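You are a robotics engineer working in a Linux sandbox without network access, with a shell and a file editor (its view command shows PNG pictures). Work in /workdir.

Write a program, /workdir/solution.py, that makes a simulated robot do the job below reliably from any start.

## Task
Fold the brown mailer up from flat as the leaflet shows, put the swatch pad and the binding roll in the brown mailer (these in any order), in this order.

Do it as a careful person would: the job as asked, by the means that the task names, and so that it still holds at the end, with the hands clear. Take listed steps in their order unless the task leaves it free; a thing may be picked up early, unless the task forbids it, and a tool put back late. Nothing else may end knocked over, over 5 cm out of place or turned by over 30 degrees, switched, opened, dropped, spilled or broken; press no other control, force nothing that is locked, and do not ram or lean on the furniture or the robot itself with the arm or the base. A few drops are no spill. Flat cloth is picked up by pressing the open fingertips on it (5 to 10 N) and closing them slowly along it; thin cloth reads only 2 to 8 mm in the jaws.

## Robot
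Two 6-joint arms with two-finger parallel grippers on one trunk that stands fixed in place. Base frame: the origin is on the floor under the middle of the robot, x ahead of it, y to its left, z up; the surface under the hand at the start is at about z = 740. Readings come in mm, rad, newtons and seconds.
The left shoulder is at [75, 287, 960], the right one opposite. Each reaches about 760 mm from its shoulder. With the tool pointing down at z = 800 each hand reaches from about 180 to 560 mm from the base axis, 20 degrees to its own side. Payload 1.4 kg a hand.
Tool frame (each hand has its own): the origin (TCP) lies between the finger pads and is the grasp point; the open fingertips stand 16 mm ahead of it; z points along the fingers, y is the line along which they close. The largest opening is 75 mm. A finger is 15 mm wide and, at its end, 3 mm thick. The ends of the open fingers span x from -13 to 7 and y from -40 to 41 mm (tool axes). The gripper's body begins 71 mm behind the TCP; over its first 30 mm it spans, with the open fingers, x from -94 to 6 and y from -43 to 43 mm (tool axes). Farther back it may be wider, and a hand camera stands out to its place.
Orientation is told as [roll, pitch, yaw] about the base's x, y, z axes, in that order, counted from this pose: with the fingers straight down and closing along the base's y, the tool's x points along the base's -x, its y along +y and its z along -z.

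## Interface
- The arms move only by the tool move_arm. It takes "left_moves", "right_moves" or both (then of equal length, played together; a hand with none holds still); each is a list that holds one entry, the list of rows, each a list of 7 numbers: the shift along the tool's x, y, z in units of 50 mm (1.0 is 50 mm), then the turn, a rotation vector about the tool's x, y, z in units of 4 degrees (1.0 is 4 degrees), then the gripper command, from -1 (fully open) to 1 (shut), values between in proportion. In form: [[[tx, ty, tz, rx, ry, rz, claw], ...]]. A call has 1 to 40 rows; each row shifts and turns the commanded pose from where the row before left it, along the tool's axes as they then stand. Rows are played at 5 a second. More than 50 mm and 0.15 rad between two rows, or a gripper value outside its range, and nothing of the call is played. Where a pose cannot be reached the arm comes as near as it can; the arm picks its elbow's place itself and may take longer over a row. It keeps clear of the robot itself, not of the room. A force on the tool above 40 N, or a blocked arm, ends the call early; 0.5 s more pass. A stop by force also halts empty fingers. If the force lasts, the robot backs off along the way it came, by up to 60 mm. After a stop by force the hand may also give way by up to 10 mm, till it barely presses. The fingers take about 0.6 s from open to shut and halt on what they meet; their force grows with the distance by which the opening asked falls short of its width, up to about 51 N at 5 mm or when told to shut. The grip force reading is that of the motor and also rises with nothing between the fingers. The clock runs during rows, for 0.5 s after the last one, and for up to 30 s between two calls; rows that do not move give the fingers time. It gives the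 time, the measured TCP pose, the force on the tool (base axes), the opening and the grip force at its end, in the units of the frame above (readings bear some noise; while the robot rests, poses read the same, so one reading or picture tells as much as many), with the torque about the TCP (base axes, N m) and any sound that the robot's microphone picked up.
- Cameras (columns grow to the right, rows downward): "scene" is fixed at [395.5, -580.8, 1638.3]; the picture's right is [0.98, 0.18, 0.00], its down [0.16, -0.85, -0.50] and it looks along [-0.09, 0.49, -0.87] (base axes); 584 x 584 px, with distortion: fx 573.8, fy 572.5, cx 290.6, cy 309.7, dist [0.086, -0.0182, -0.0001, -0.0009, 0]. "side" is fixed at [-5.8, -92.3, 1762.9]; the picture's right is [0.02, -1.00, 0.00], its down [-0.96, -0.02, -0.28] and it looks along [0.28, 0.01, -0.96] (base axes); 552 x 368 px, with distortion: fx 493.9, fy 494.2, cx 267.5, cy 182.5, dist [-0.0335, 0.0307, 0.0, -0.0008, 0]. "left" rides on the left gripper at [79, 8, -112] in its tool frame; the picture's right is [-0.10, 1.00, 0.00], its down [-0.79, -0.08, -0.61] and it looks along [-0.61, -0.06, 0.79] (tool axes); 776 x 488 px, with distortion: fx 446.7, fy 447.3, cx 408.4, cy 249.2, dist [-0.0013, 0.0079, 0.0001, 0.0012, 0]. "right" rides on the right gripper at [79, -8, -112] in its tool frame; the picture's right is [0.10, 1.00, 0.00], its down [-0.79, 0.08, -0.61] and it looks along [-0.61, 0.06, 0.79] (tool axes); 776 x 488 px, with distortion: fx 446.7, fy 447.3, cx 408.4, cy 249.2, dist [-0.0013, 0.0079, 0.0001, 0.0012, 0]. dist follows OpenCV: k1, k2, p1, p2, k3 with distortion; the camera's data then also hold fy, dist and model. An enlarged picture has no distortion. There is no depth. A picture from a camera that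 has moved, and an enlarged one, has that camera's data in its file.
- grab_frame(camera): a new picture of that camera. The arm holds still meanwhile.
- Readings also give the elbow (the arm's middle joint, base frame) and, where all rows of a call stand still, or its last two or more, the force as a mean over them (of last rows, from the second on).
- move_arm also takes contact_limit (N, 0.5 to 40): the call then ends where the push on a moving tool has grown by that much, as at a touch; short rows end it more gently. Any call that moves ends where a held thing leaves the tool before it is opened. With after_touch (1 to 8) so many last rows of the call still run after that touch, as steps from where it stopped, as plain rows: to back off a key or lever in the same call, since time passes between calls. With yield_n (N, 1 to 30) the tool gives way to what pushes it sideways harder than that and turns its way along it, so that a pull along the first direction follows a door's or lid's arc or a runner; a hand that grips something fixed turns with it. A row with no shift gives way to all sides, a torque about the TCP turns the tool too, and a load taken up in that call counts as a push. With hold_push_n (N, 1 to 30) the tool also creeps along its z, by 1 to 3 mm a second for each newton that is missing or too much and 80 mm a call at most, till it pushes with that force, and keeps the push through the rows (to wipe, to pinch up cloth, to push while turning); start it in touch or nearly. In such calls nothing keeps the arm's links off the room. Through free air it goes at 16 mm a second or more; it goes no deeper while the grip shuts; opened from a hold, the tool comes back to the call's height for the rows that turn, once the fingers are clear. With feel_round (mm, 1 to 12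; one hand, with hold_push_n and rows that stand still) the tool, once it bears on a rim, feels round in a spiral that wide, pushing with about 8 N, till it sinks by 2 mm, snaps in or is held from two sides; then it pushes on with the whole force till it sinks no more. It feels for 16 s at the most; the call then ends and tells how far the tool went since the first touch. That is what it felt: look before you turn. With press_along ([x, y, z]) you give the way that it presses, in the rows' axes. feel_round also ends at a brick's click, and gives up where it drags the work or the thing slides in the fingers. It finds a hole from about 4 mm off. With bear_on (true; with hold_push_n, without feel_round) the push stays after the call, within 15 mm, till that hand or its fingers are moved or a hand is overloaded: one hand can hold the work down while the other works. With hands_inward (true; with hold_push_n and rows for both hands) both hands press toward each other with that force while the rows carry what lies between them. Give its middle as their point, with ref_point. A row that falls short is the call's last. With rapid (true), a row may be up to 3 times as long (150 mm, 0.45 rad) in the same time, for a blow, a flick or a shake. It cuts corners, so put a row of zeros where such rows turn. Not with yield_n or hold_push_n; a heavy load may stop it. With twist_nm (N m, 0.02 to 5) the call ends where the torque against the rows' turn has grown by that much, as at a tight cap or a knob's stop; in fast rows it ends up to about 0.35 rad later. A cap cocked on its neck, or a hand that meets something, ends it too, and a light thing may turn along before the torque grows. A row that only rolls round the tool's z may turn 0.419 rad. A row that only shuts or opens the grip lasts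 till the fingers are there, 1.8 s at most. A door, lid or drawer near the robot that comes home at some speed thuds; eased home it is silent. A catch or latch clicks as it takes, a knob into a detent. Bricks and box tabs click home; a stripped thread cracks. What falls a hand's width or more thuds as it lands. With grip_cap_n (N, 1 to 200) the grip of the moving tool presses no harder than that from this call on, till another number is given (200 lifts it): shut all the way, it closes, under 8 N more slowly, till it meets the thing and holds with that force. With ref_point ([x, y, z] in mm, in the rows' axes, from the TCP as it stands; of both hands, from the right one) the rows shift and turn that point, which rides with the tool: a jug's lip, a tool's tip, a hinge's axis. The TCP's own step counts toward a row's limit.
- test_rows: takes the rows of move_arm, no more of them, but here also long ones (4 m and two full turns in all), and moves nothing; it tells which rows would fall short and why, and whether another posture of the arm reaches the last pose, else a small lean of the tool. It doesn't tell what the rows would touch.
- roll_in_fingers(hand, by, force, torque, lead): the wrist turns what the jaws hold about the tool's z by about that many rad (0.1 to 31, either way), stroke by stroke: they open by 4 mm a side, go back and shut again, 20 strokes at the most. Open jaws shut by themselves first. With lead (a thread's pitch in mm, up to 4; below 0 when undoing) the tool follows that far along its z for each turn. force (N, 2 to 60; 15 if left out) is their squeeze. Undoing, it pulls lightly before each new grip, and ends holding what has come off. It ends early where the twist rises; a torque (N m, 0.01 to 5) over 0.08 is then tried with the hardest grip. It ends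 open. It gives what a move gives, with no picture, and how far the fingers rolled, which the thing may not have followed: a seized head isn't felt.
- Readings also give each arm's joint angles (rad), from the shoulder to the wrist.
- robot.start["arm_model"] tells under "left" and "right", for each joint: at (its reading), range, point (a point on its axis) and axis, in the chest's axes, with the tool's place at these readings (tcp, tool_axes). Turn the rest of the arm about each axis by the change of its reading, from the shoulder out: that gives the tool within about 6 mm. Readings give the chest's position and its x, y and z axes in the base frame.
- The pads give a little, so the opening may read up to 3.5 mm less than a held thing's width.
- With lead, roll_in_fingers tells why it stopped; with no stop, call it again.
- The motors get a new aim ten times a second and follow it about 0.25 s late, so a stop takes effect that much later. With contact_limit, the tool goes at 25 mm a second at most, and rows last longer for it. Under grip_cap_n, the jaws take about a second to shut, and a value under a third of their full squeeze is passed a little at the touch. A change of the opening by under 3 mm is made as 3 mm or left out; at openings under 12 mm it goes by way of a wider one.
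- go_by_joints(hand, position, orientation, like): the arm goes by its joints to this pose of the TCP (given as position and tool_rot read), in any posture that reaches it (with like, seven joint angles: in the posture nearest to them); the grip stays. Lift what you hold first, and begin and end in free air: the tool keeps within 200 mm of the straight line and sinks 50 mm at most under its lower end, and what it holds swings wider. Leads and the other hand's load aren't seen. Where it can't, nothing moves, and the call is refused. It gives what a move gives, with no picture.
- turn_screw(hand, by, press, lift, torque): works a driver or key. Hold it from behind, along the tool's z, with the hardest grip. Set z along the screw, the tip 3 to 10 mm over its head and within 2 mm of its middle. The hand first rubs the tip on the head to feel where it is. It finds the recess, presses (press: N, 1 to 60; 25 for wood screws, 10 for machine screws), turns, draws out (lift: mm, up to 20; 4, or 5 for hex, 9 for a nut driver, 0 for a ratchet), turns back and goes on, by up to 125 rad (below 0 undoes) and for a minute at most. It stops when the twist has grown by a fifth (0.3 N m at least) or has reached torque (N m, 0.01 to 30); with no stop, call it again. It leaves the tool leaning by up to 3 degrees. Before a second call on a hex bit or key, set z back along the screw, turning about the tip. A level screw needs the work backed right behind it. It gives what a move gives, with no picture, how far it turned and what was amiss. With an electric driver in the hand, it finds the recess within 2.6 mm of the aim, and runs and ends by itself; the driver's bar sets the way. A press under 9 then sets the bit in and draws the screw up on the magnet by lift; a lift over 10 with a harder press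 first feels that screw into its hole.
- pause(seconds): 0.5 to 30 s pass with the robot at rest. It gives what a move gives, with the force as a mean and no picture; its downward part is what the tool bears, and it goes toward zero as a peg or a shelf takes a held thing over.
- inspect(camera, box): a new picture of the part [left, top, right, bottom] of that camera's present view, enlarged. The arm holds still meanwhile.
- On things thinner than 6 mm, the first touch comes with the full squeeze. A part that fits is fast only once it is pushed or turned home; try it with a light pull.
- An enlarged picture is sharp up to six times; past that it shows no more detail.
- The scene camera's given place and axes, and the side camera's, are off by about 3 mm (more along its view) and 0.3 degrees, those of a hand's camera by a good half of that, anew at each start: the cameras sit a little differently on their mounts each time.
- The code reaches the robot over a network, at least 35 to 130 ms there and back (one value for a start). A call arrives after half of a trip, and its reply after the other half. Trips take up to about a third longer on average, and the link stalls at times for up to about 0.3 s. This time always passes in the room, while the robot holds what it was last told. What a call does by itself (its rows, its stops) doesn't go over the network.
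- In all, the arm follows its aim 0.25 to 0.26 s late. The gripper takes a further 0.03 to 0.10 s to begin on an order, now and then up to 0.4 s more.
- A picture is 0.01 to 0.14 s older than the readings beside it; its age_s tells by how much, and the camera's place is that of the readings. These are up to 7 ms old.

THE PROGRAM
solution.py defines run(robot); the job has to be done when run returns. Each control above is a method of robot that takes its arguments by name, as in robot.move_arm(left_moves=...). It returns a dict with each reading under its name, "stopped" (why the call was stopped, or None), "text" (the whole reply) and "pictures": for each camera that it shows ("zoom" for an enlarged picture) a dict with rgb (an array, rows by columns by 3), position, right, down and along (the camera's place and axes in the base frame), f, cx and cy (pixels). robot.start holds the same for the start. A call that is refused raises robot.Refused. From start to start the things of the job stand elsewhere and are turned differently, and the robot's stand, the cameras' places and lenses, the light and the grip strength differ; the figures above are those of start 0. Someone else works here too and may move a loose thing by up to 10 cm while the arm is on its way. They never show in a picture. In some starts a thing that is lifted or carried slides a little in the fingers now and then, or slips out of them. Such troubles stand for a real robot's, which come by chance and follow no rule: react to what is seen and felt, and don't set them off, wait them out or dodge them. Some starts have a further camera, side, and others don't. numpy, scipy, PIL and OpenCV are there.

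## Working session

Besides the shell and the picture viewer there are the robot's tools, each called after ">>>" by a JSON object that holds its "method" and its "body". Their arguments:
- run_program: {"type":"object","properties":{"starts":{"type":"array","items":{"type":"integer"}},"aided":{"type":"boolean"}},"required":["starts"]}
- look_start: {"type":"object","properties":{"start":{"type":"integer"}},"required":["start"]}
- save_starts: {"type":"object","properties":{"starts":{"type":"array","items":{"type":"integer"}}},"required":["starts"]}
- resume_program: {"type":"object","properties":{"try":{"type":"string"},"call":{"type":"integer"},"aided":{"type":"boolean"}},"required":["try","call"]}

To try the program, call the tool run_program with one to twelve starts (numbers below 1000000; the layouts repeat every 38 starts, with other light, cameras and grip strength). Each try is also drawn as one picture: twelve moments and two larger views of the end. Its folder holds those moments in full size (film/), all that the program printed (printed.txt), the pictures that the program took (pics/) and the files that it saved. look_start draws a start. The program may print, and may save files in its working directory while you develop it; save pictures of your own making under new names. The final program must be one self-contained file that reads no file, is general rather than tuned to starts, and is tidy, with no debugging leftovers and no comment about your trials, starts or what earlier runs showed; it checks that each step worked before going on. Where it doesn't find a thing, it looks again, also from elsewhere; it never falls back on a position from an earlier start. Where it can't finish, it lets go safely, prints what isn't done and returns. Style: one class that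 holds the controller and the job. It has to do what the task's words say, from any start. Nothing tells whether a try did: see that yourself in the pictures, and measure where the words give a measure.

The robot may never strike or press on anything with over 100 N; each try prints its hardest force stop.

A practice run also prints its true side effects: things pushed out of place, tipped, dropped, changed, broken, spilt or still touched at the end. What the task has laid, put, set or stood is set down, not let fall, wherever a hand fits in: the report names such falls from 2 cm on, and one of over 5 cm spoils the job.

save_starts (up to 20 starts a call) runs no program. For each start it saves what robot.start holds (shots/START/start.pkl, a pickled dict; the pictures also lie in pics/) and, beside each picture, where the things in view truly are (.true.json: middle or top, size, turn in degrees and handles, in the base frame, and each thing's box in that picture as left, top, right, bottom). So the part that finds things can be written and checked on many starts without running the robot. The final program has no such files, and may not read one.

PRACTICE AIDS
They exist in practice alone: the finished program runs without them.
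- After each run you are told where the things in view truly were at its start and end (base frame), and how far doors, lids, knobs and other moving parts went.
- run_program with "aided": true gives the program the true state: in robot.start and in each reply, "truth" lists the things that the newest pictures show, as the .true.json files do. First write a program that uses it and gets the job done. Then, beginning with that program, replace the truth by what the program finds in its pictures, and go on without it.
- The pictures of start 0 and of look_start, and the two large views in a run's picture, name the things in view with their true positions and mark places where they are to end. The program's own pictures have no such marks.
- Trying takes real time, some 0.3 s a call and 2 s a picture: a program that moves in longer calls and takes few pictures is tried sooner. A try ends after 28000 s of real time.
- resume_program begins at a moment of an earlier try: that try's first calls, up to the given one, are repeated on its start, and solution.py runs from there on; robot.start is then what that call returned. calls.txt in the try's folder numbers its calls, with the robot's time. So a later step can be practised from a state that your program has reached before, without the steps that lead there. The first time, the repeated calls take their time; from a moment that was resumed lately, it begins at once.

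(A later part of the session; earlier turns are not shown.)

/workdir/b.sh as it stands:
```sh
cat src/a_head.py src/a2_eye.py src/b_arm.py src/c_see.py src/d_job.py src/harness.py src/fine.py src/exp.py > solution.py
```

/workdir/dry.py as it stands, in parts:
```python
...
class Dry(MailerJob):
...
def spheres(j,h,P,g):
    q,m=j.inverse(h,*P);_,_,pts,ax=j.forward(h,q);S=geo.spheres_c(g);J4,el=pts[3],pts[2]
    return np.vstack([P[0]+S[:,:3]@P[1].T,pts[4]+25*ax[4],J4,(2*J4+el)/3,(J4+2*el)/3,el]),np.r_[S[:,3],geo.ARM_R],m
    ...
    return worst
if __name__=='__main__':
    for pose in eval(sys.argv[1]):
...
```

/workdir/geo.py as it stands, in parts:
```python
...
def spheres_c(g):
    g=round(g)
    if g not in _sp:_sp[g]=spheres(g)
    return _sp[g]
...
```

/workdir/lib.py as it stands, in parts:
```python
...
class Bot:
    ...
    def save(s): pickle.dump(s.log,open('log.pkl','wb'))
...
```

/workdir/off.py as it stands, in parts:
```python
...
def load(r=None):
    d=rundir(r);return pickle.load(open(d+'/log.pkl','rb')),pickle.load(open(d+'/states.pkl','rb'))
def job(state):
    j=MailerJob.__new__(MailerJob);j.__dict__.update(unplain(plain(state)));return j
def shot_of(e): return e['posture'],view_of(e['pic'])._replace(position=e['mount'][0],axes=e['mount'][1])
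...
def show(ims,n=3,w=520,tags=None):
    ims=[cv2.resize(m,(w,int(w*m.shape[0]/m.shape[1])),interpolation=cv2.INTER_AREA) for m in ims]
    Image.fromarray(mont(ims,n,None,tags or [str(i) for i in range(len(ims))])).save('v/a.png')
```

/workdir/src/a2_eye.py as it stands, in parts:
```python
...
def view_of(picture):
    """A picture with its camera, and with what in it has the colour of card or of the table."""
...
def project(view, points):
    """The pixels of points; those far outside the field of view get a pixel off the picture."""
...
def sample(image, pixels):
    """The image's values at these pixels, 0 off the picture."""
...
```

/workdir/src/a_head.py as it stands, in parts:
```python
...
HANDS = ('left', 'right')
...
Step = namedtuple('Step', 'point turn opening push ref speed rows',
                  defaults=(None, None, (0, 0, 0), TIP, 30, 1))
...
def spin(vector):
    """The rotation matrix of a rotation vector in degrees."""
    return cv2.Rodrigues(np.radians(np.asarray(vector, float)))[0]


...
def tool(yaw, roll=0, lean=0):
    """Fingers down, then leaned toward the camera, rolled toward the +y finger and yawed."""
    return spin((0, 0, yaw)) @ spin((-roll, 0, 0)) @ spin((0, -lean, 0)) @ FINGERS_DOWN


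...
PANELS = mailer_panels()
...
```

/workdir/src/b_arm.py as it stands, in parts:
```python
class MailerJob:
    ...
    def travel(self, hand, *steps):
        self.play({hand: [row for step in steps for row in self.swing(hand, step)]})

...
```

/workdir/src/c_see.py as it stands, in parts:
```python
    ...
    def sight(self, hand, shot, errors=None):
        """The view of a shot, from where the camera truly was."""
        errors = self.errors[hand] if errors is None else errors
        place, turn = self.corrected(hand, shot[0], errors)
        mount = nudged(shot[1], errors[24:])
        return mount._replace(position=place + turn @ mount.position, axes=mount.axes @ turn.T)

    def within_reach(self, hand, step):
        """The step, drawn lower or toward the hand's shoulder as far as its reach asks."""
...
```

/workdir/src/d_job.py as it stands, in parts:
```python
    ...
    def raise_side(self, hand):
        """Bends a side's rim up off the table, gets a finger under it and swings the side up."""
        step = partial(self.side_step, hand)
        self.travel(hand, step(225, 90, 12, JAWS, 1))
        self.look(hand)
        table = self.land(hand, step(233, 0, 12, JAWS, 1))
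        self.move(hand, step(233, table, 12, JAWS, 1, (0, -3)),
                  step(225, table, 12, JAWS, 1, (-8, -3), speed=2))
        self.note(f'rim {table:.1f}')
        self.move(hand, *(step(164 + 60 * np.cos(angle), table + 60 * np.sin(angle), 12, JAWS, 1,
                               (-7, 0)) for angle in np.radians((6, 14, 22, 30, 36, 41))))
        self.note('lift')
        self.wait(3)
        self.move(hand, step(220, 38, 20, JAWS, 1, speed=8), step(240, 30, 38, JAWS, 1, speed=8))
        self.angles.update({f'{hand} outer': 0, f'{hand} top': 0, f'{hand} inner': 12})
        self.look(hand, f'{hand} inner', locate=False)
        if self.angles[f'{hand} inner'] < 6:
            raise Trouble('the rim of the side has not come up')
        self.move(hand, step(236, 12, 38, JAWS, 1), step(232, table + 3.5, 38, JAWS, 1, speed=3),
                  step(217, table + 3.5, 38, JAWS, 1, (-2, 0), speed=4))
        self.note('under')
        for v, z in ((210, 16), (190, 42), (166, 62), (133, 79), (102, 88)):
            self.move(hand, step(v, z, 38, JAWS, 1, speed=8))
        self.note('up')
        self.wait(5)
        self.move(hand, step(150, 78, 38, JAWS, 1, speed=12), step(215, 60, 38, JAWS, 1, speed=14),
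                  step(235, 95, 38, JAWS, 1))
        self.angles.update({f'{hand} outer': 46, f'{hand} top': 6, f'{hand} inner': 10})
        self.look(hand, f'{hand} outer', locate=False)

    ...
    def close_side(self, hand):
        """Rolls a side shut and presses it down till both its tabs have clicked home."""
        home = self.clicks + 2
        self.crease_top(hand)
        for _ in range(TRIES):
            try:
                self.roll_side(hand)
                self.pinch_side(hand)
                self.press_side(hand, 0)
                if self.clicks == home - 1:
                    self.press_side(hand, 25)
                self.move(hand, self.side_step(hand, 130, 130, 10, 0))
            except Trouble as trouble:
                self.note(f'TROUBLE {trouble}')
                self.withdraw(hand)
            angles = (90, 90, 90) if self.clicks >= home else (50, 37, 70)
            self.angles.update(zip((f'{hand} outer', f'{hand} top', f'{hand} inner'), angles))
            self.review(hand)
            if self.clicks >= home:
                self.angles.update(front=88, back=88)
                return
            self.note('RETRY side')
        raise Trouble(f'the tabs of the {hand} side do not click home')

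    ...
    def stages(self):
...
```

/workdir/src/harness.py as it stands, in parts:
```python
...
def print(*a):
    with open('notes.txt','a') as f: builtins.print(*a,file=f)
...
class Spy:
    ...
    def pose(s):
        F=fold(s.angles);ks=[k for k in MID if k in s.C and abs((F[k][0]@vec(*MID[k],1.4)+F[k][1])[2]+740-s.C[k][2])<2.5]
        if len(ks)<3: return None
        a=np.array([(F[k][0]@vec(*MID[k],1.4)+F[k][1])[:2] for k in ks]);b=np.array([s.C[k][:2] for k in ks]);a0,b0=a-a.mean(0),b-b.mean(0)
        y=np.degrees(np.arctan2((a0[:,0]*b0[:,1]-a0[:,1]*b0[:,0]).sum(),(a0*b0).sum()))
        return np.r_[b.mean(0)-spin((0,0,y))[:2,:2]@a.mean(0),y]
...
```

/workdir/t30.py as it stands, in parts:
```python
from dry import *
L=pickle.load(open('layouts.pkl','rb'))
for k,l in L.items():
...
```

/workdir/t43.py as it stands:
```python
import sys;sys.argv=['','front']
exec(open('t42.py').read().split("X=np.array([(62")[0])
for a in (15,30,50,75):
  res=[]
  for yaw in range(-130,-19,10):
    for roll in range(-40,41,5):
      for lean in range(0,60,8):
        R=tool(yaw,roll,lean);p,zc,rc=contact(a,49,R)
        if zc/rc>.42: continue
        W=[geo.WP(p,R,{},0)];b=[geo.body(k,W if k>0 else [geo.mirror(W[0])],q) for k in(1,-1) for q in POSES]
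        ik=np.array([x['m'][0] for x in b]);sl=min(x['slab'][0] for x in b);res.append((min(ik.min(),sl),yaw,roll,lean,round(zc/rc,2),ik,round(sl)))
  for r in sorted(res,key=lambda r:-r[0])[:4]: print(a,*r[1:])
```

```bash
cd /workdir && sed -i 's/for _ in range(TRIES):/for _ in range(4):/; s/np.radians((6, 14, 22, 30, 36, 41))/np.radians((6, 14, 22, 30, 36, 41, 45))/' src/d_job.py && cp -r src src_099 && python3 - <<'EOF'
import pickle,numpy as np,cv2
from PIL import Image
src=open('src/a_head.py').read();exec(src)
L=pickle.load(open('layouts.pkl','rb'))
print(L[0])
ims=[]
S=0.24
def px(p): p=np.atleast_2d(p);return np.int32(np.c_[(560-p[:,1])*S,(800-p[:,0])*S])
for k in range(38):
    l=L[k];im=np.full((int(720*S),int(1000*S),3),255,np.uint8)
    M=l['M'];R=spin((0,0,M[2]))[:2,:2]
    t=l['tray']
    if t is not None:
        cv2.fillPoly(im,[px([(t[0]-189,t[1]+765),(t[0]+411,t[1]+765),(t[0]+411,-500),(t[0]-189,-500)])],(190,210,240))
        cv2.fillPoly(im,[px([(t[0]-122,t[1]+135),(t[0]+122,t[1]+135),(t[0]+122,-500),(t[0]-122,-500)])],(120,120,120))
        cv2.fillPoly(im,[px([(t[0]+200,t[1]+335),(t[0]+330,t[1]+335),(t[0]+330,-500),(t[0]+200,-500)])],(0,150,0))
    for p in PANELS.values(): cv2.fillPoly(im,[px(p.corners@R.T+M[:2])],(190,140,80))
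    pd=l['pad'];Rp=spin((0,0,pd[-1]))[:2,:2]
    cv2.fillPoly(im,[px(np.array([(-46,-26),(46,-26),(46,26),(-46,26)])@Rp.T+pd[:2])],(0,0,120))
    cv2.circle(im,tuple(px(l['roll'][:2])[0].tolist()),int(27*S),(200,0,0),-1)
    cv2.circle(im,tuple(px((400,150))[0].tolist()),2,(0,0,0),-1)
    cv2.putText(im,f'{k}: {M[0]:.0f},{M[1]:.0f},{M[2]:.0f}',(2,12),0,.42,(0,0,0),1,cv2.LINE_AA);cv2.rectangle(im,(0,0),im.shape[1::-1],(0,0,0))
    ims.append(im)
ims+=[ims[0]*0+255]*4
Image.fromarray(np.vstack([np.hstack(ims[i:i+6]) for i in range(0,42,6)])).save('v/a.png')
EOF
```

```text
{'M': [np.float64(264.0), np.float64(113.0), -7.0], 'pad': [365.0, -191.0, 107.0], 'roll': [259.0, -192.0, -101.0], 'tray': [289.0, -385.0, -90.0]}
```

View /workdir/v/a.png

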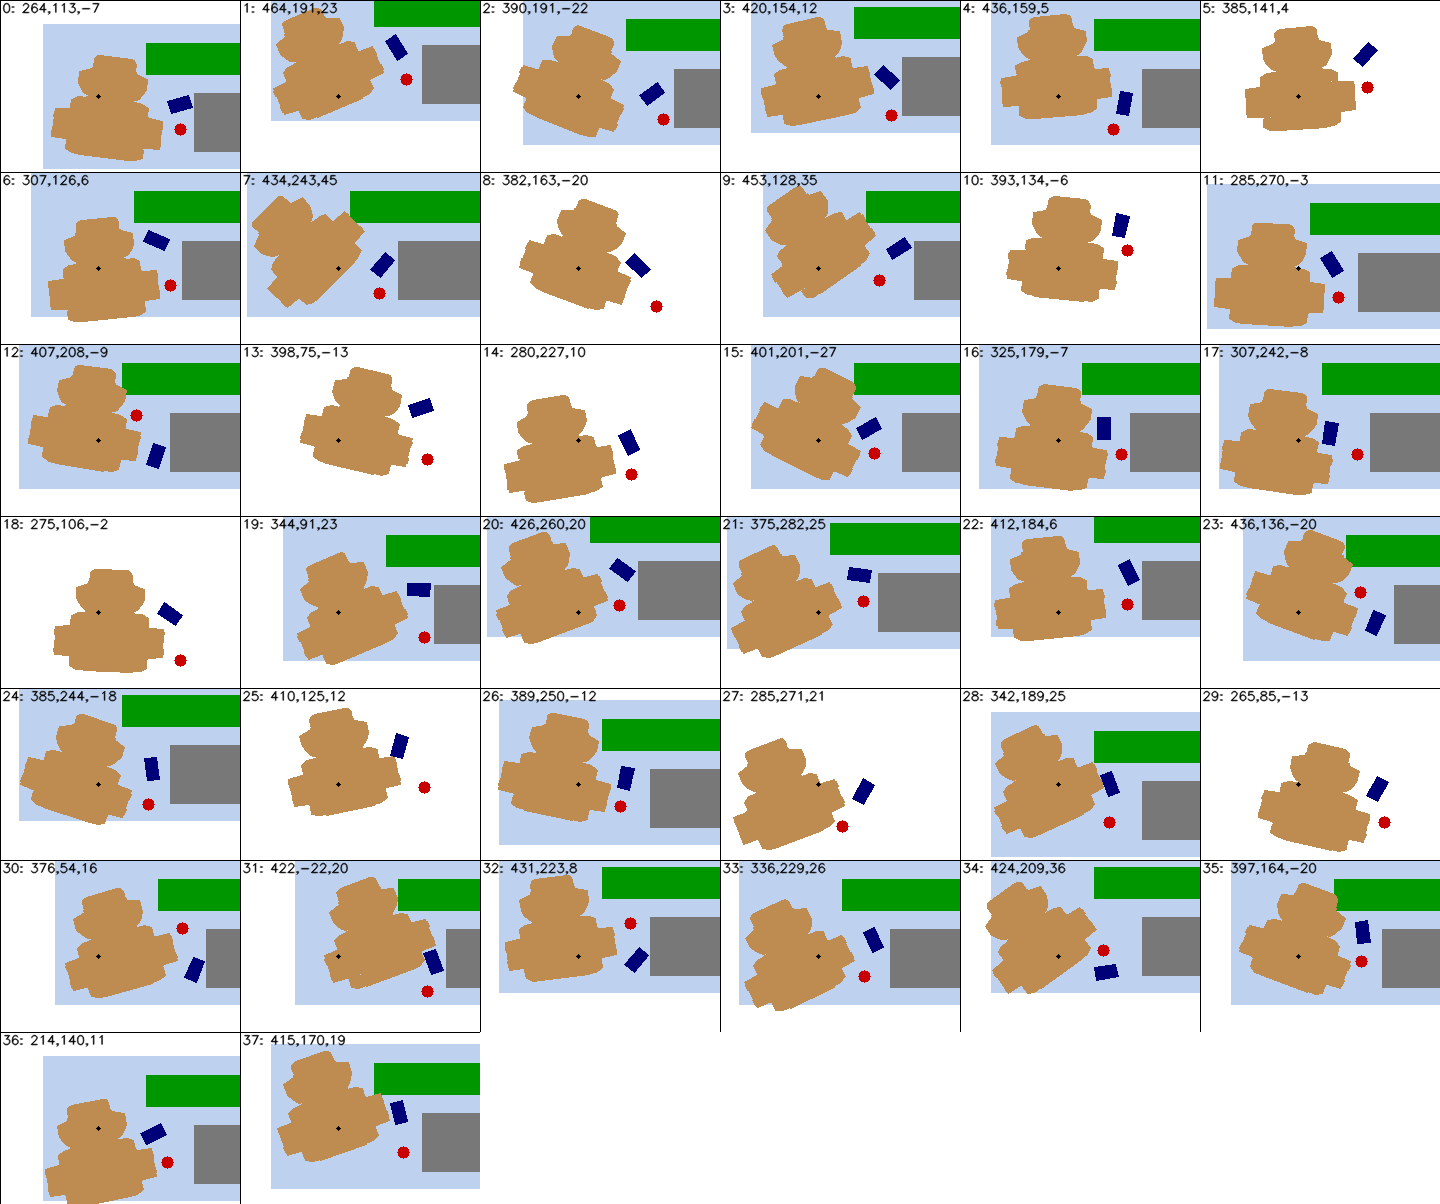

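```bash
cd /workdir && python3 - <<'EOF'
exec(open('off.py').read())
import os
print(sorted(int(d) for d in os.listdir('shots')))
S={k:pickle.load(open(f'shots/{k}/start.pkl','rb')) for k in sorted(int(d) for d in os.listdir('shots'))}
print('side',[k for k in S if 'side' in S[k]['pictures']])
print('scene pos');print(np.array([S[k]['pictures']['scene']['position'] for k in list(S)[:12]]).round().astype(int).tolist())
print('side pos');print(np.array([S[k]['pictures']['side']['position'] for k in list(S)[:22] if 'side' in S[k]['pictures']]).round().astype(int).tolist())
ks=[31,35,37,7,12,29]
ims=[cv2.resize(S[k]['pictures']['scene']['rgb'],(480,480)) for k in ks]
show(ims,3,480,[str(k) for k in ks])
EOF
```

```text
[0, 1, 2, 3, 4, 5, 6, 7, 8, 9, 10, 11, 12, 13, 14, 15, 16, 17, 18, 19, 20, 21, 22, 23, 24, 25, 26, 27, 28, 29, 30, 31, 32, 33, 34, 35, 36, 37]
side [0, 1, 2, 3, 4, 5, 6, 7, 8, 9, 10, 11, 12, 13, 14, 15, 16, 17, 18, 19, 20, 21, 22, 23, 24, 25, 26, 27, 28, 29, 30, 31, 32, 33, 34, 35, 36, 37]
scene pos
[[396, -581, 1638], [167, -634, 1599], [-294, -922, 2148], [36, -467, 1632], [-619, -988, 1836], [-355, 1624, 2076], [525, 710, 1378], [-81, -790, 1806], [-139, 830, 1718], [359, 735, 1426], [275, -607, 1593], [-51, 785, 1368]]
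side pos
[[-6, -92, 1763], [96, -340, 2134], [151, -307, 1760], [598, -254, 1780], [81, 208, 1793], [546, 247, 2143], [121, -140, 1815], [315, 373, 2193], [63, -234, 1753], [118, -225, 1758], [21, -240, 2079], [56, 52, 1798], [143, -148, 1773], [198, -231, 1808], [480, -126, 2199], [626, -394, 2100], [-551, 855, 2008], [118, -51, 1804], [-276, -870, 2224], [610, 66, 2141], [65, 324, 2143], [-86, -1102, 1269]]
```

View /workdir/v/a.png

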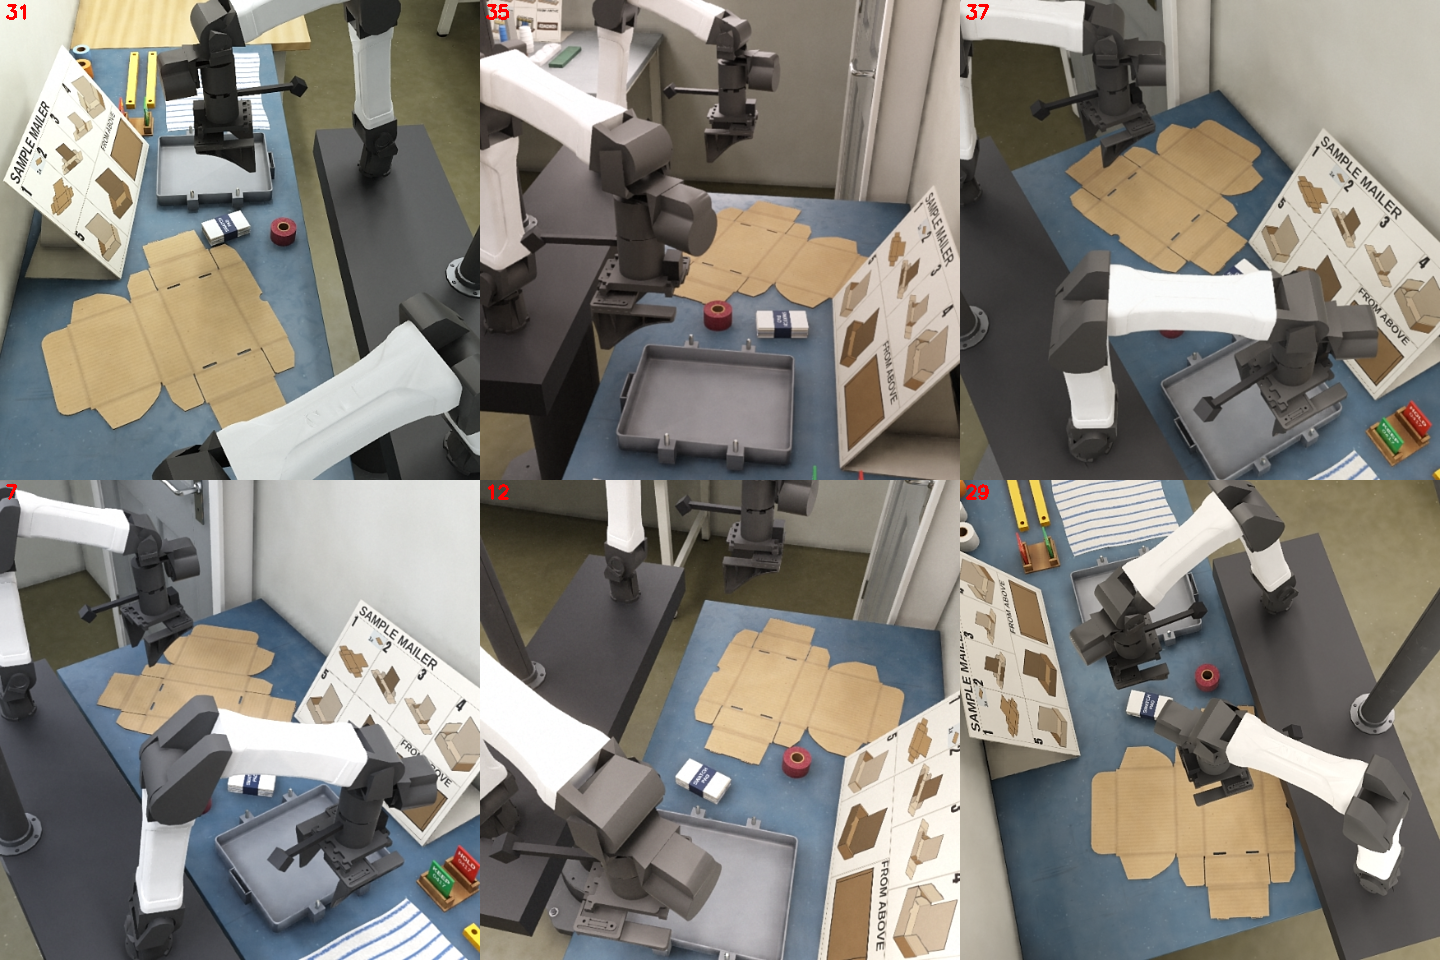

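```bash
cd /workdir && cat > t60.py <<'EOF'
exec(open('off.py').read())
L=pickle.load(open('layouts.pkl','rb'))
# rectified scene pictures in the tray's frame
ims=[]
for k in (31,12,7,0,23,1):
    S=pickle.load(open(f'shots/{k}/start.pkl','rb'));t=L[k]['tray']
    for cam in ('scene',):
        v=view_of(S['pictures'][cam]);X,Y=np.meshgrid(np.arange(450,-230,-2.),np.arange(820,-200,-2.),indexing='ij')
        im=sample(v.colour,project(v,np.stack([X+t[0],Y+t[1],0*X+740],-1))).astype(np.uint8).copy()
        for y in (135,300,765): cv2.line(im,((820-y)//2,0),((820-y)//2,999),(255,0,0))
        for x in (-189,200,411): cv2.line(im,(0,(450-x)//2),(999,(450-x)//2),(255,0,0))
        ims.append(im)
show(ims,3,510)
print(sorted({(l['tray'][0],l['tray'][1]) for l in L.values() if l['tray']}))
print([k for k in L if not L[k]['tray']])
EOF
python3 t60.py
```

```text
[(289.0, -385.0), (289.0, -335.0), (339.0, -335.0), (339.0, -285.0), (339.0, -235.0), (389.0, -435.0), (389.0, -385.0), (389.0, -335.0), (389.0, -285.0), (389.0, -235.0), (439.0, -335.0), (439.0, -285.0), (439.0, -235.0), (489.0, -335.0), (489.0, -235.0)]
[5, 8, 10, 13, 14, 18, 25, 27, 29]
```

View /workdir/v/a.png

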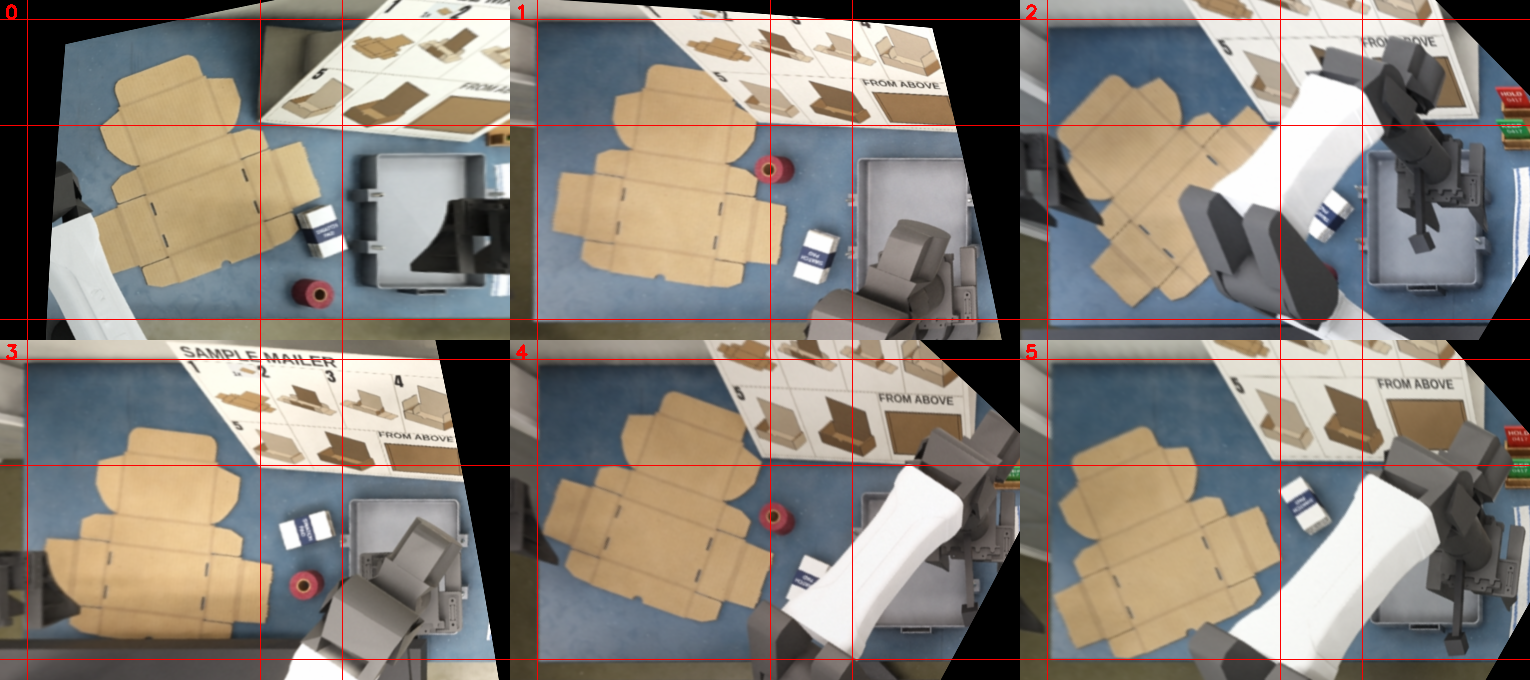

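```bash
cd /workdir && cat > t61.py <<'EOF'
import sys;sys.argv=['x']
exec(open('dry.py').read().split("if __name__")[0])
from PIL import Image
def record(pose):
    j=Dry(30,pose)
    for h in HANDS: j.travel(h,j.within_reach(h,Step((20,170,190),tool(-75,0,10))))
    j.rec=[]
    for st in j.stages()[1:]: st()
    out=[]
    for r in j.rec:
        h=r['h'];C,rr,m=spheres(j,h,r['P'][h],r['g'][h]);L=(C-(pose[0],pose[1],740))@spin((0,0,pose[2]))
        out.append((h,r['fn'],L,rr))
    return out
if __name__=='__main__':
    recs={p:record(p) for p in [(400,160,10),(385,240,5),(410,70,15)]}
    pickle.dump(recs,open('sweep.pkl','wb'))
    U,V=np.meshgrid(np.arange(400,-300,-4.),np.arange(480,-480,-4.),indexing='ij');H=np.full(U.shape,400.)
    for p,rec in recs.items():
        for h,fn,L,rr in rec:
            for c,r in zip(L,rr):
                if c[2]-r>300: continue
                i0,i1=int((400-c[0]-r)/4),int((400-c[0]+r)/4)+2;j0,j1=int((480-c[1]-r)/4),int((480-c[1]+r)/4)+2;i0=max(i0,0);j0=max(j0,0)
                d=r*r-(U[i0:i1,j0:j1]-c[0])**2-(V[i0:i1,j0:j1]-c[1])**2
                H[i0:i1,j0:j1]=np.minimum(H[i0:i1,j0:j1],np.where(d>-8,c[2]-np.sqrt(np.maximum(d,0)),400))
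    im=np.full(U.shape+(3,),255,np.uint8)
    for z,c in ((270,(220,220,255)),(180,(150,200,255)),(120,(120,230,120)),(80,(255,230,0)),(42,(255,80,80))): im[H<z]=c
    im=cv2.resize(im,None,fx=4,fy=4,interpolation=0)
    for p in PANELS.values(): cv2.polylines(im,[np.int32(np.c_[480-p.corners[:,1],400-p.corners[:,0]])],True,(0,0,0))
    for a in range(-400,401,100):
        cv2.line(im,(480-a,0),(480-a,700),(150,150,150));cv2.line(im,(0,400-a),(960,400-a),(150,150,150));cv2.putText(im,str(a),(482-a,12),0,.4,(0,0,0));cv2.putText(im,str(a),(2,398-a),0,.4,(0,0,0))
    Image.fromarray(im).save('v/a.png')
EOF
python3 t61.py
```

```text
(no output)
```

View /workdir/v/a.png

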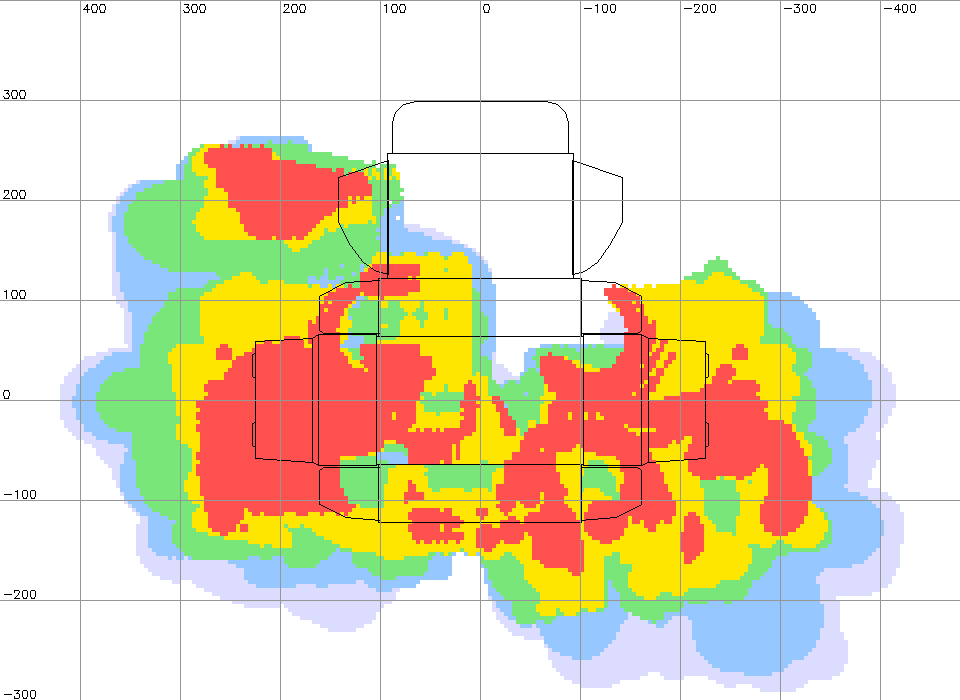

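```bash
cd /workdir && cat > t62.py <<'EOF'
import pickle,numpy as np
recs=pickle.load(open('sweep.pkl','rb'))
import geo
ng=len(geo.spheres_c(50));print(ng,geo.spheres_c(75).round().astype(int).tolist()[-16:])
for p,rec in recs.items():
    print(p);W={}
    for h,fn,L,rr in rec:
        for zl in (42,75):
            dz=np.maximum(L[:,2]-zl,0);ok=dz<rr
            if h=='right' and ok.any():
                v=np.where(ok,L[:,1]-np.sqrt(np.maximum(rr**2-dz**2,0)),999);i=v.argmin()
                if v[i]<-232: W.setdefault(fn,{});W[fn][zl]=min(W[fn].get(zl,(999,)),(round(v[i]),round(L[i,0]),round(L[i,2]-rr[i]),f'#{i}'))
    for k,v in W.items(): print('  ',k,v)
EOF
python3 t62.py; sed -n 1,60p geo.py | cut -c1-200
```

```text
80 [[-30, -35, -74, 13], [-30, -12, -74, 13], [-30, 12, -74, 13], [-30, 35, -74, 13], [-4, -35, -74, 13], [-4, -12, -74, 13], [-4, 12, -74, 13], [-4, 35, -74, 13], [-80, 0, -97, 19], [-44, 0, -99, 30], [-44, 0, -129, 30], [-44, 0, -164, 30], [86, 0, -124, 24], [0, 0, -126, 12], [25, 0, -126, 12], [50, 0, -126, 12]]
(400, 160, 10)
   land<raise_front_wall {75: (-237, -162, 47, '#76')}
   raise_front_wall<bend {75: (-237, -162, 48, '#76')}
   follow<raise_front_wall {75: (-237, -141, 48, '#76')}
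   fold_ear<bend {75: (-344, -123, 55, '#76'), 42: (-321, -115, 35, '#76')}
   follow<fold_ear {75: (-331, -95, 29, '#76'), 42: (-329, -91, 29, '#76')}
   land<raise_side {75: (-272, -5, 67, '#53'), 42: (-256, -15, 37, '#31')}
   raise_side<bend {42: (-286, -26, 37, '#39'), 75: (-313, 44, 67, '#49')}
   crease_top<close_side {75: (-270, -26, 72, '#39')}
   trace<crease_top {75: (-262, -26, 74, '#39')}
   roll_side<close_side {75: (-310, 42, 71, '#56'), 42: (-279, -14, 39, '#41')}
   trace<roll_side {42: (-272, -14, 39, '#41'), 75: (-304, 42, 71, '#56')}
(385, 240, 5)
   land<raise_front_wall {75: (-237, -162, 47, '#76')}
   raise_front_wall<bend {75: (-237, -162, 48, '#76')}
   follow<raise_front_wall {75: (-237, -141, 48, '#76')}
   fold_ear<bend {75: (-344, -123, 55, '#76'), 42: (-321, -115, 35, '#76')}
   follow<fold_ear {75: (-331, -95, 29, '#76'), 42: (-329, -91, 29, '#76')}
   land<raise_side {75: (-272, -24, 67, '#53'), 42: (-257, -36, 41, '#39')}
   raise_side<bend {42: (-288, -45, 39, '#55'), 75: (-313, 17, 74, '#49')}
   crease_top<close_side {75: (-299, -53, 70, '#68')}
   trace<crease_top {75: (-290, -53, 71, '#68')}
   roll_side<close_side {75: (-319, 17, 68, '#49'), 42: (-281, -45, 40, '#55')}
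   trace<roll_side {42: (-275, -45, 40, '#55'), 75: (-313, 17, 68, '#49')}
(410, 70, 15)
   land<raise_front_wall {75: (-237, -162, 47, '#76')}
   raise_front_wall<bend {75: (-237, -162, 48, '#76')}
   follow<raise_front_wall {75: (-237, -141, 48, '#76')}
   fold_ear<bend {75: (-344, -123, 55, '#76'), 42: (-321, -115, 35, '#76')}
   follow<fold_ear {75: (-331, -95, 29, '#76'), 42: (-329, -91, 29, '#76')}
   land<raise_side {75: (-272, -5, 67, '#53'), 42: (-256, -15, 37, '#31')}
   raise_side<bend {42: (-286, -26, 37, '#39'), 75: (-313, 44, 67, '#49')}
   crease_top<close_side {75: (-270, -26, 72, '#39')}
   trace<crease_top {75: (-262, -26, 74, '#39')}
   roll_side<close_side {75: (-310, 42, 71, '#56'), 42: (-279, -14, 39, '#41')}
   trace<roll_side {42: (-272, -14, 39, '#41'), 75: (-304, 42, 71, '#56')}
import numpy as np, cv2, pickle
from scipy.spatial import cKDTree
from scipy.spatial.transform import Rotation as Rot
np.set_printoptions(precision=1,suppress=True,linewidth=200)
A=lambda *a: np.array(a,float)
Z=A(0,0,1);R0=np.diag([-1.,1.,-1.]);MIR=np.diag([1.,-1,1]);rad=np.radians
def rv(v): return cv2.Rodrigues(np.asarray(v,float))[0]
def Rx(d): return rv([rad(d),0,0])
def Ry(d): return rv([0,rad(d),0])
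def Rz(d): return rv([0,0,rad(d)])
def tool(yaw,roll=0,lean=0): return Rz(yaw)@Rx(-roll)@Ry(-lean)@R0
LO=A(-2.58,-1.53,.035,-1.535,.035,-2.059);HI=A(3.0,2.05,3.05,1.535,3.1,2.059)
def ik(side,p,R):
    """p (n,3), R (n,3,3) -> q (n,6), margin (n,), arm points (n,4,3)"""
    W=p-R@A(43.8,0,166.4)-A(60,300*side,960);az=np.arctan2(W[:,1],W[:,0]);e=np.stack([np.cos(az),np.sin(az),0*az],1);t=np.stack([-e[:,1],e[:,0],0*az],1)
    a=R[:,:,2];q5=np.arcsin(np.clip((a*t).sum(1),-1,1));phi=np.arctan2(-a[:,2],(a*e).sum(1))
    f=e*np.cos(phi)[:,None]-Z*np.sin(phi)[:,None];up=np.cross(f,t)
    q6=np.arctan2(-(R[:,:,1]*up).sum(1),-(R[:,:,0]*up).sum(1))
    J4=W-74*f;r=(J4*e).sum(1)-20;z=J4[:,2];D=np.hypot(r,z);L1,L2=264,252.2
    g=np.arccos(np.clip((D*D-L1*L1-L2*L2)/(2*L1*L2),-1,1));q3=g+0.2408
    q2=np.arctan2(r,z)-np.arctan2(L2*np.sin(g),L1+L2*np.cos(g));q4=phi-q2-q3+np.pi/2
    q=np.stack([-az,q2,q3,q4,q5+np.pi/2,q6],1)
    m=np.minimum(np.minimum(q-LO,HI-q).min(1)*200,L1+L2-D)
    o=A(60,300*side,960);el=e*(20+L1*np.sin(q2))[:,None]+Z*(L1*np.cos(q2))[:,None]
    return q,m,np.stack([W+25*up,J4,(2*J4+el)/3,(J4+2*el)/3,el],1)+o
ARM_R=A(45,42,38,38,48)
def spheres(w):
    S=[]
    for s,r in ((2,1.6),(9,2.2),(18,3),(30,4.5),(44,7),(60,10)):
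        for x in np.linspace(6-r,-6-s+1.4*r,3+int(s>15)+int(s>40)):
            S+=[(x,k*(w/2+r),16-s,r) for k in(1,-1)]
    S+=[(x,k*(w/2+11),16-77,12) for x in(-80,-55,-30,-4) for k in(1,-1)]
    S+=[(x,y,16-90,13) for x in(-81,-56,-30,-4) for y in(-35,-12,12,35)]
    S+=[(-80,0,16-113,19)]+[(-44,0,16-s,30) for s in(115,145,180)]+[(86,0,16-140,24)]+[(x,0,16-142,12) for x in(0,25,50)]
    return np.array(S)
def panels():
    P={'base':(None,None,None,[(-64,-103.3),(64,-103.3),(64,103.3),(-64,103.3)]),
       'F':('base',(-64,0),(0,1),[(-122,-101.4),(-64,-101.4),(-64,101.4),(-122,101.4)]),
       'B':('base',(64,0),(0,-1),[(64,-101.4),(122,-101.4),(122,101.4),(64,101.4)]),
       'lid':('B',(122,0),(0,-1),[(122,-93),(247,-93),(247,93),(122,93)]),
       'tk':('lid',(247,0),(0,-1),[(247,-88),(278,-88),(295.5,-77),(299,-65),(299,65),(295.5,77),(278,88),(247,88)])}
    for s,n in((1,'L'),(-1,'R')):
        def add(k,par,v,poly): P[n+k]=(par,(0,s*v),(s,0),[(a,s*b) for a,b in poly])
        ear=[(67,100),(120,100),(117.7,135),(104,161),(70,161),(67,157)]
        add('fe','F',100,[(-a,b) for a,b in ear]);add('be','B',100,ear)
        add('w','lid',92,[(126,92),(129,104),(138,117),(155,129.5),(178,142),(223,142),(240,92)])
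        add('O','base',103.3,[(-65.4,103.3),(65.4,103.3),(65.4,161.3),(-65.4,161.3)])
        add('T',n+'O',161.3,[(-65.4,161.3),(65.4,161.3),(62,168),(-62,168)])
        add('I',n+'T',168,[(-62,168),(62,168),(58.7,225),(-58.7,225)])
    return P
PAN=panels()
def fold(ang):
    T={}
    for n,(par,h,ax,_) in PAN.items():
        if par is None: T[n]=np.eye(3),np.zeros(3);continue
        R=rv(A(*ax,0)*rad(ang.get(n,0)));c=A(*h,1.4);Rp,tp=T[par];T[n]=Rp@R,tp+Rp@(c-R@c)
    return T
def inside(poly,P):
    a=np.array(poly,float);b=np.roll(a,-1,0);c=(b-a)[:,0]*(P[...,None,1]-a[:,1])-(b-a)[:,1]*(P[...,None,0]-a[:,0])
    return (c>=0).all(-1)|(c<=0).all(-1)
```

```bash
cd /workdir && ls runs/099_start3 runs/094_start3 | head -30 | tr '\n' ' '; echo; grep -l "def drag" *.py src*/* runs/*/*.py 2>/dev/null | head; grep -l -i "drag" runs/*/notes.txt 2>/dev/null | tr '\n' ' '; grep -l -i "tool(-90" *.py | tr '\n' ' '
```

```text
runs/094_start3: calls.txt film film.png log.pkl notes.txt pics printed.txt solution.py states.pkl  runs/099_start3: calls.txt film film.png log.pkl notes.txt pics printed.txt solution.py states.pkl 
cho.py solution.py t12.py t13.py t25.py t41.py 
```

```bash
cd /workdir && cat > t63.py <<'EOF'
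exec(open('off.py').read())
ims=[];tags=[]
for r in ('94_3','94_22','88_5'):
    log,S=load(r);j=job(S[1])
    X,Y=np.meshgrid(np.arange(850,100,-2.),np.arange(550,-450,-2.),indexing='ij');P=np.stack([X,Y,0*X+740],-1)
    n=np.zeros(X.shape);seen=np.zeros(X.shape)
    for e in log[:22]:
        v=j.sight(e['cam'],shot_of(e));px=project(v,P);n+=sample(v.table,px)>.5;seen+=sample(v.table*0+1,px)>.5
    im=np.zeros(X.shape+(3,),np.uint8);im[seen>0]=(120,0,0);im[n>0]=(0,90,0);im[n>1]=(0,160,60);im[n>3]=(90,200,255)
    for p in PANELS.values():
        q=p.corners@spin((0,0,j.pose[2]))[:2,:2].T+j.pose[:2];cv2.polylines(im,[np.int32(np.c_[550-q[:,1],850-q[:,0]]/2)],True,(255,255,0))
    ims.append(im)
    if r=='94_3': extra=[e['pic']['rgb'] for e in log[:22] if e['cam']=='right']
show(ims,3,500)
a=np.array(Image.open('v/a.png'));show(extra[:11]+[extra[0]*0],4,375);b=np.array(Image.open('v/a.png'));Image.fromarray(np.vstack([a,b])).save('v/a.png')
EOF
python3 t63.py
```

```text
(no output)
```

View /workdir/v/a.png

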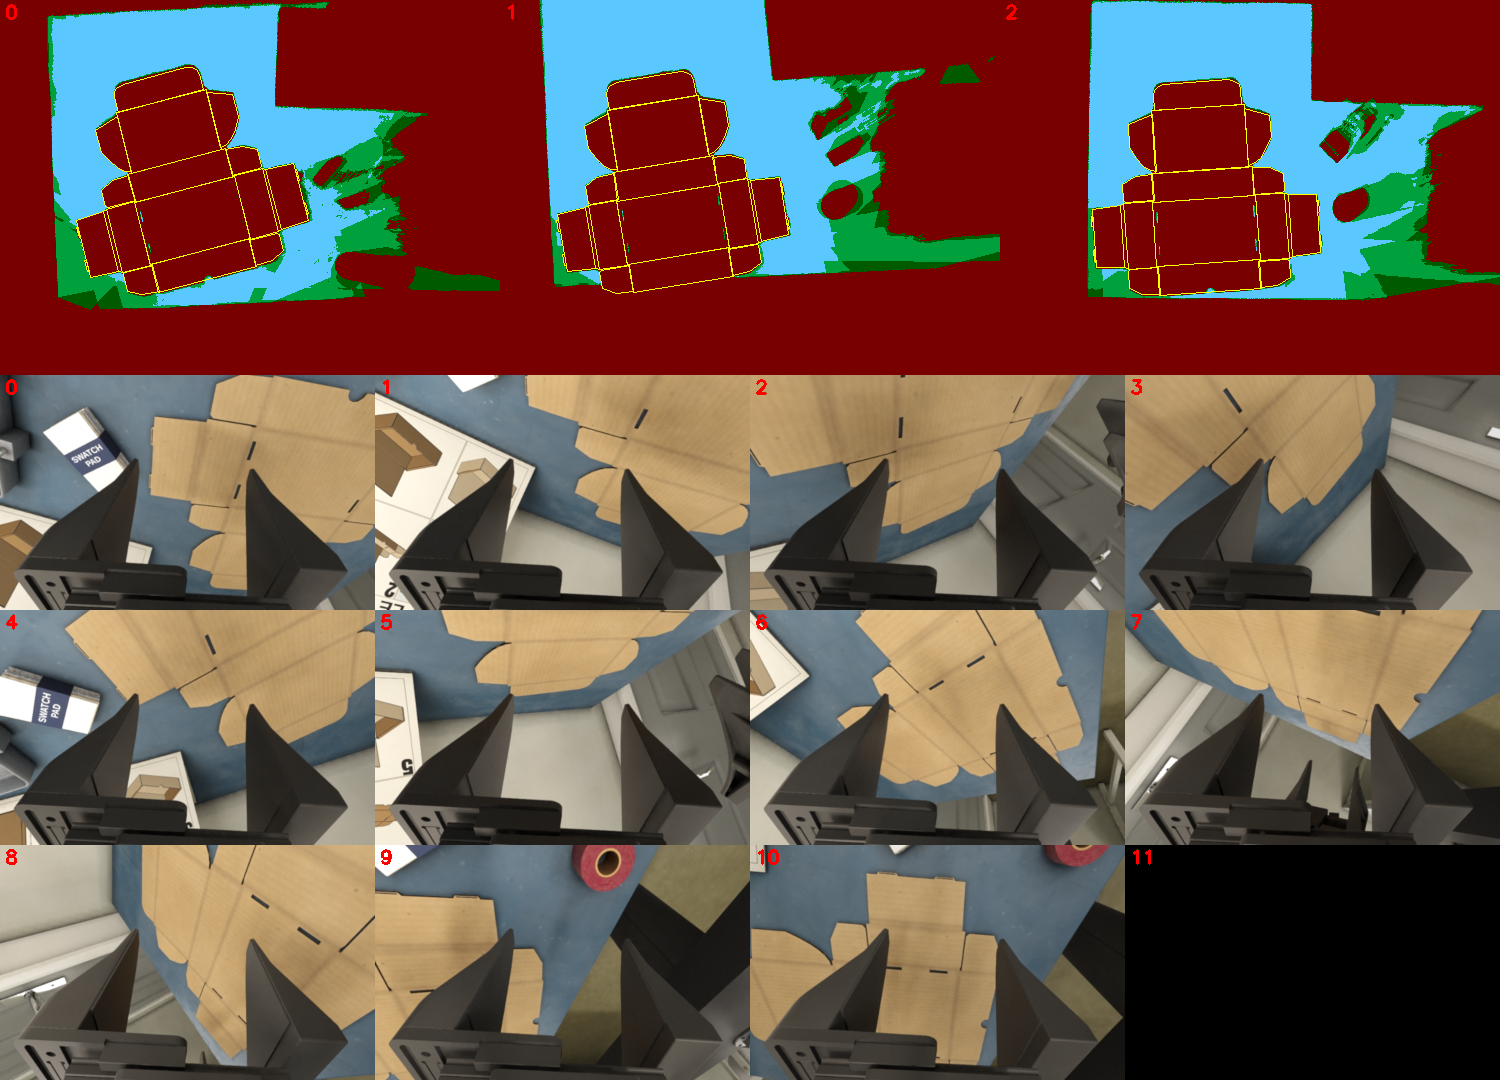

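```bash
cd /workdir && sed -n 60,120p geo.py | cut -c1-220; wc -l t41.py t42.py t43.py t44.py; cut -c1-240 t41.py | head -50; grep -l "drag" runs/*/solution.py | tr '\n' ' '
```

```text
    return (c>=0).all(-1)|(c<=0).all(-1)
def cloud(poly,st=5):
    a=np.array(poly,float);g=np.stack(np.meshgrid(*[np.arange(l,h,st) for l,h in zip(a.min(0),a.max(0))]),-1).reshape(-1,2)
    e=[np.linspace(p,q,int(np.linalg.norm(p-q)/3)+2) for p,q in zip(a,np.roll(a,-1,0))]
    P=np.vstack([g[inside(poly,g)]]+e);return np.c_[P,np.full(len(P),1.4)]
CL={n:cloud(p[3]) for n,p in PAN.items()}
_trees={}
def tree(ang,skip=()):
    key=(tuple(sorted((k,round(v)) for k,v in ang.items())),tuple(skip))
    if key not in _trees:
        T=fold(ang);ns=[n for n in PAN if n not in skip];_trees[key]=cKDTree(np.vstack([CL[n]@T[n][0].T+T[n][1] for n in ns])),sum(([n]*len(CL[n]) for n in ns),[])
    return _trees[key]
def finger_pts(w=0):
    s=np.arange(0,66,1.);t=np.interp(s,[0,10,25,45,65],[2.5,4,7,14,22])+w/2
    return np.vstack([np.c_[x+0*s,k*t,16-s] for x in(5.5,-6-s) for k in(1,-1)])
FP=finger_pts()
def touch(names,ang,uv,R):
    """tip position at which the shut fingers bear on the outer face of the panels, the tip over flat point uv"""
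    Rp,tp=fold(ang)[names[0]];P=(FP-A(0,0,16))@(Rp.T@R).T+A(*uv,0);ins=np.any([inside(PAN[n][3],P) for n in names],0)
    return Rp@A(*uv,-P[ins,2].max())+tp
def WP(p,R,ang,g=0,ref=(0,0,16),skip=()): return dict(p=A(*p)-R@A(*ref),R=R,g=g,ang=dict(ang),skip=tuple(skip))
def mirror(w):
    sw=lambda k:{'L':'R','R':'L'}.get(k[0],k[0])+k[1:]
    return dict(p=MIR@w['p'],R=MIR@w['R']@MIR,g=w['g'],ang={sw(k):v for k,v in w['ang'].items()},skip=tuple(sw(k) for k in w['skip']))
def body(side,W,pose):
    M=Rz(pose[2]);o=A(pose[0],pose[1],740);p=np.array([w['p'] for w in W]);R=np.array([w['R'] for w in W])
    q,m,arm=ik(side,p@M.T+o,M@R);S=np.array([spheres_c(w['g']) for w in W])
    C=np.concatenate([p[:,None]+np.einsum('nij,nkj->nki',R,S[...,:3]),(arm-o)@M],1);r=np.r_[S[0,:,3],ARM_R]
    Cw=C@M.T+o;d=np.stack([Cw[...,0]-130,abs(Cw[...,2]-860)-30],-1);slab=(np.where((d>0).any(-1),np.linalg.norm(np.maximum(d,0),axis=-1),d.max(-1))-r).min(1)
    return dict(q=q,m=m,C=C,r=r,slab=slab)
_sp={}
def spheres_c(g):
    g=round(g)
    if g not in _sp:_sp[g]=spheres(g)
    return _sp[g]
def card_clear(W,b,near=28,who=False):
    """clearance to the card and table; the fingers may touch the panels in skip, and the table near the tip"""
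    out=[];nm=[];nf=len(spheres_c(0))-32;tipz=16-spheres_c(0)[:,2]
    for w,C in zip(W,b['C']):
        t,names=tree(w['ang']);d,i=t.query(C);d=d-b['r']-1.4
        if w['skip']:
            t2,n2=tree(w['ang'],w['skip']);d2,i2=t2.query(C[:nf]);d[:nf]=d2-b['r'][:nf]-1.4
        d[:nf]+=5
        tb=C[:,2]-b['r'];tb[:nf]+=np.maximum(0,22-tipz[:nf]*.35)
        k=d.argmin();out.append(min(d[k],tb.min()));nm.append((n2[i2[k]] if w['skip'] and k<nf else names[i[k]],int(k)) if d[k]<tb.min() else ('table',int(tb.argmin())))
    return (np.array(out),nm) if who else np.array(out)
def pair(a,b):
    d=np.linalg.norm(a['C'][:,:,None]-b['C'][:,None],axis=-1)-a['r'][:,None]-b['r'][None]
    return d.min((1,2))
if __name__=='__main__':
    exec(open('lib.py').read().split('import builtins')[0]);exec(open('caldata.py').read())
    for h,s in(('left',1),('right',-1)):
        K=Kin(CAL[30]['models'][h])
        for q in (A(.3,.8,1.5,.5,1.2,.7),A(-.5,1.1,1.,-.3,2,-1.2)):
            p,R=K.fk(q);print(q,np.round(ik(s,p[None],R[None])[0]-q,3).tolist())
   3 t41.py
  38 t42.py
  12 t43.py
  39 t44.py
  92 total
exec(open('off.py').read())
turn=tool(-90,-20,31)
for a in (20,30,35,40,45,55,70,90): print(a,touch(['front'],{'front':a},(-108,67),turn))
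```

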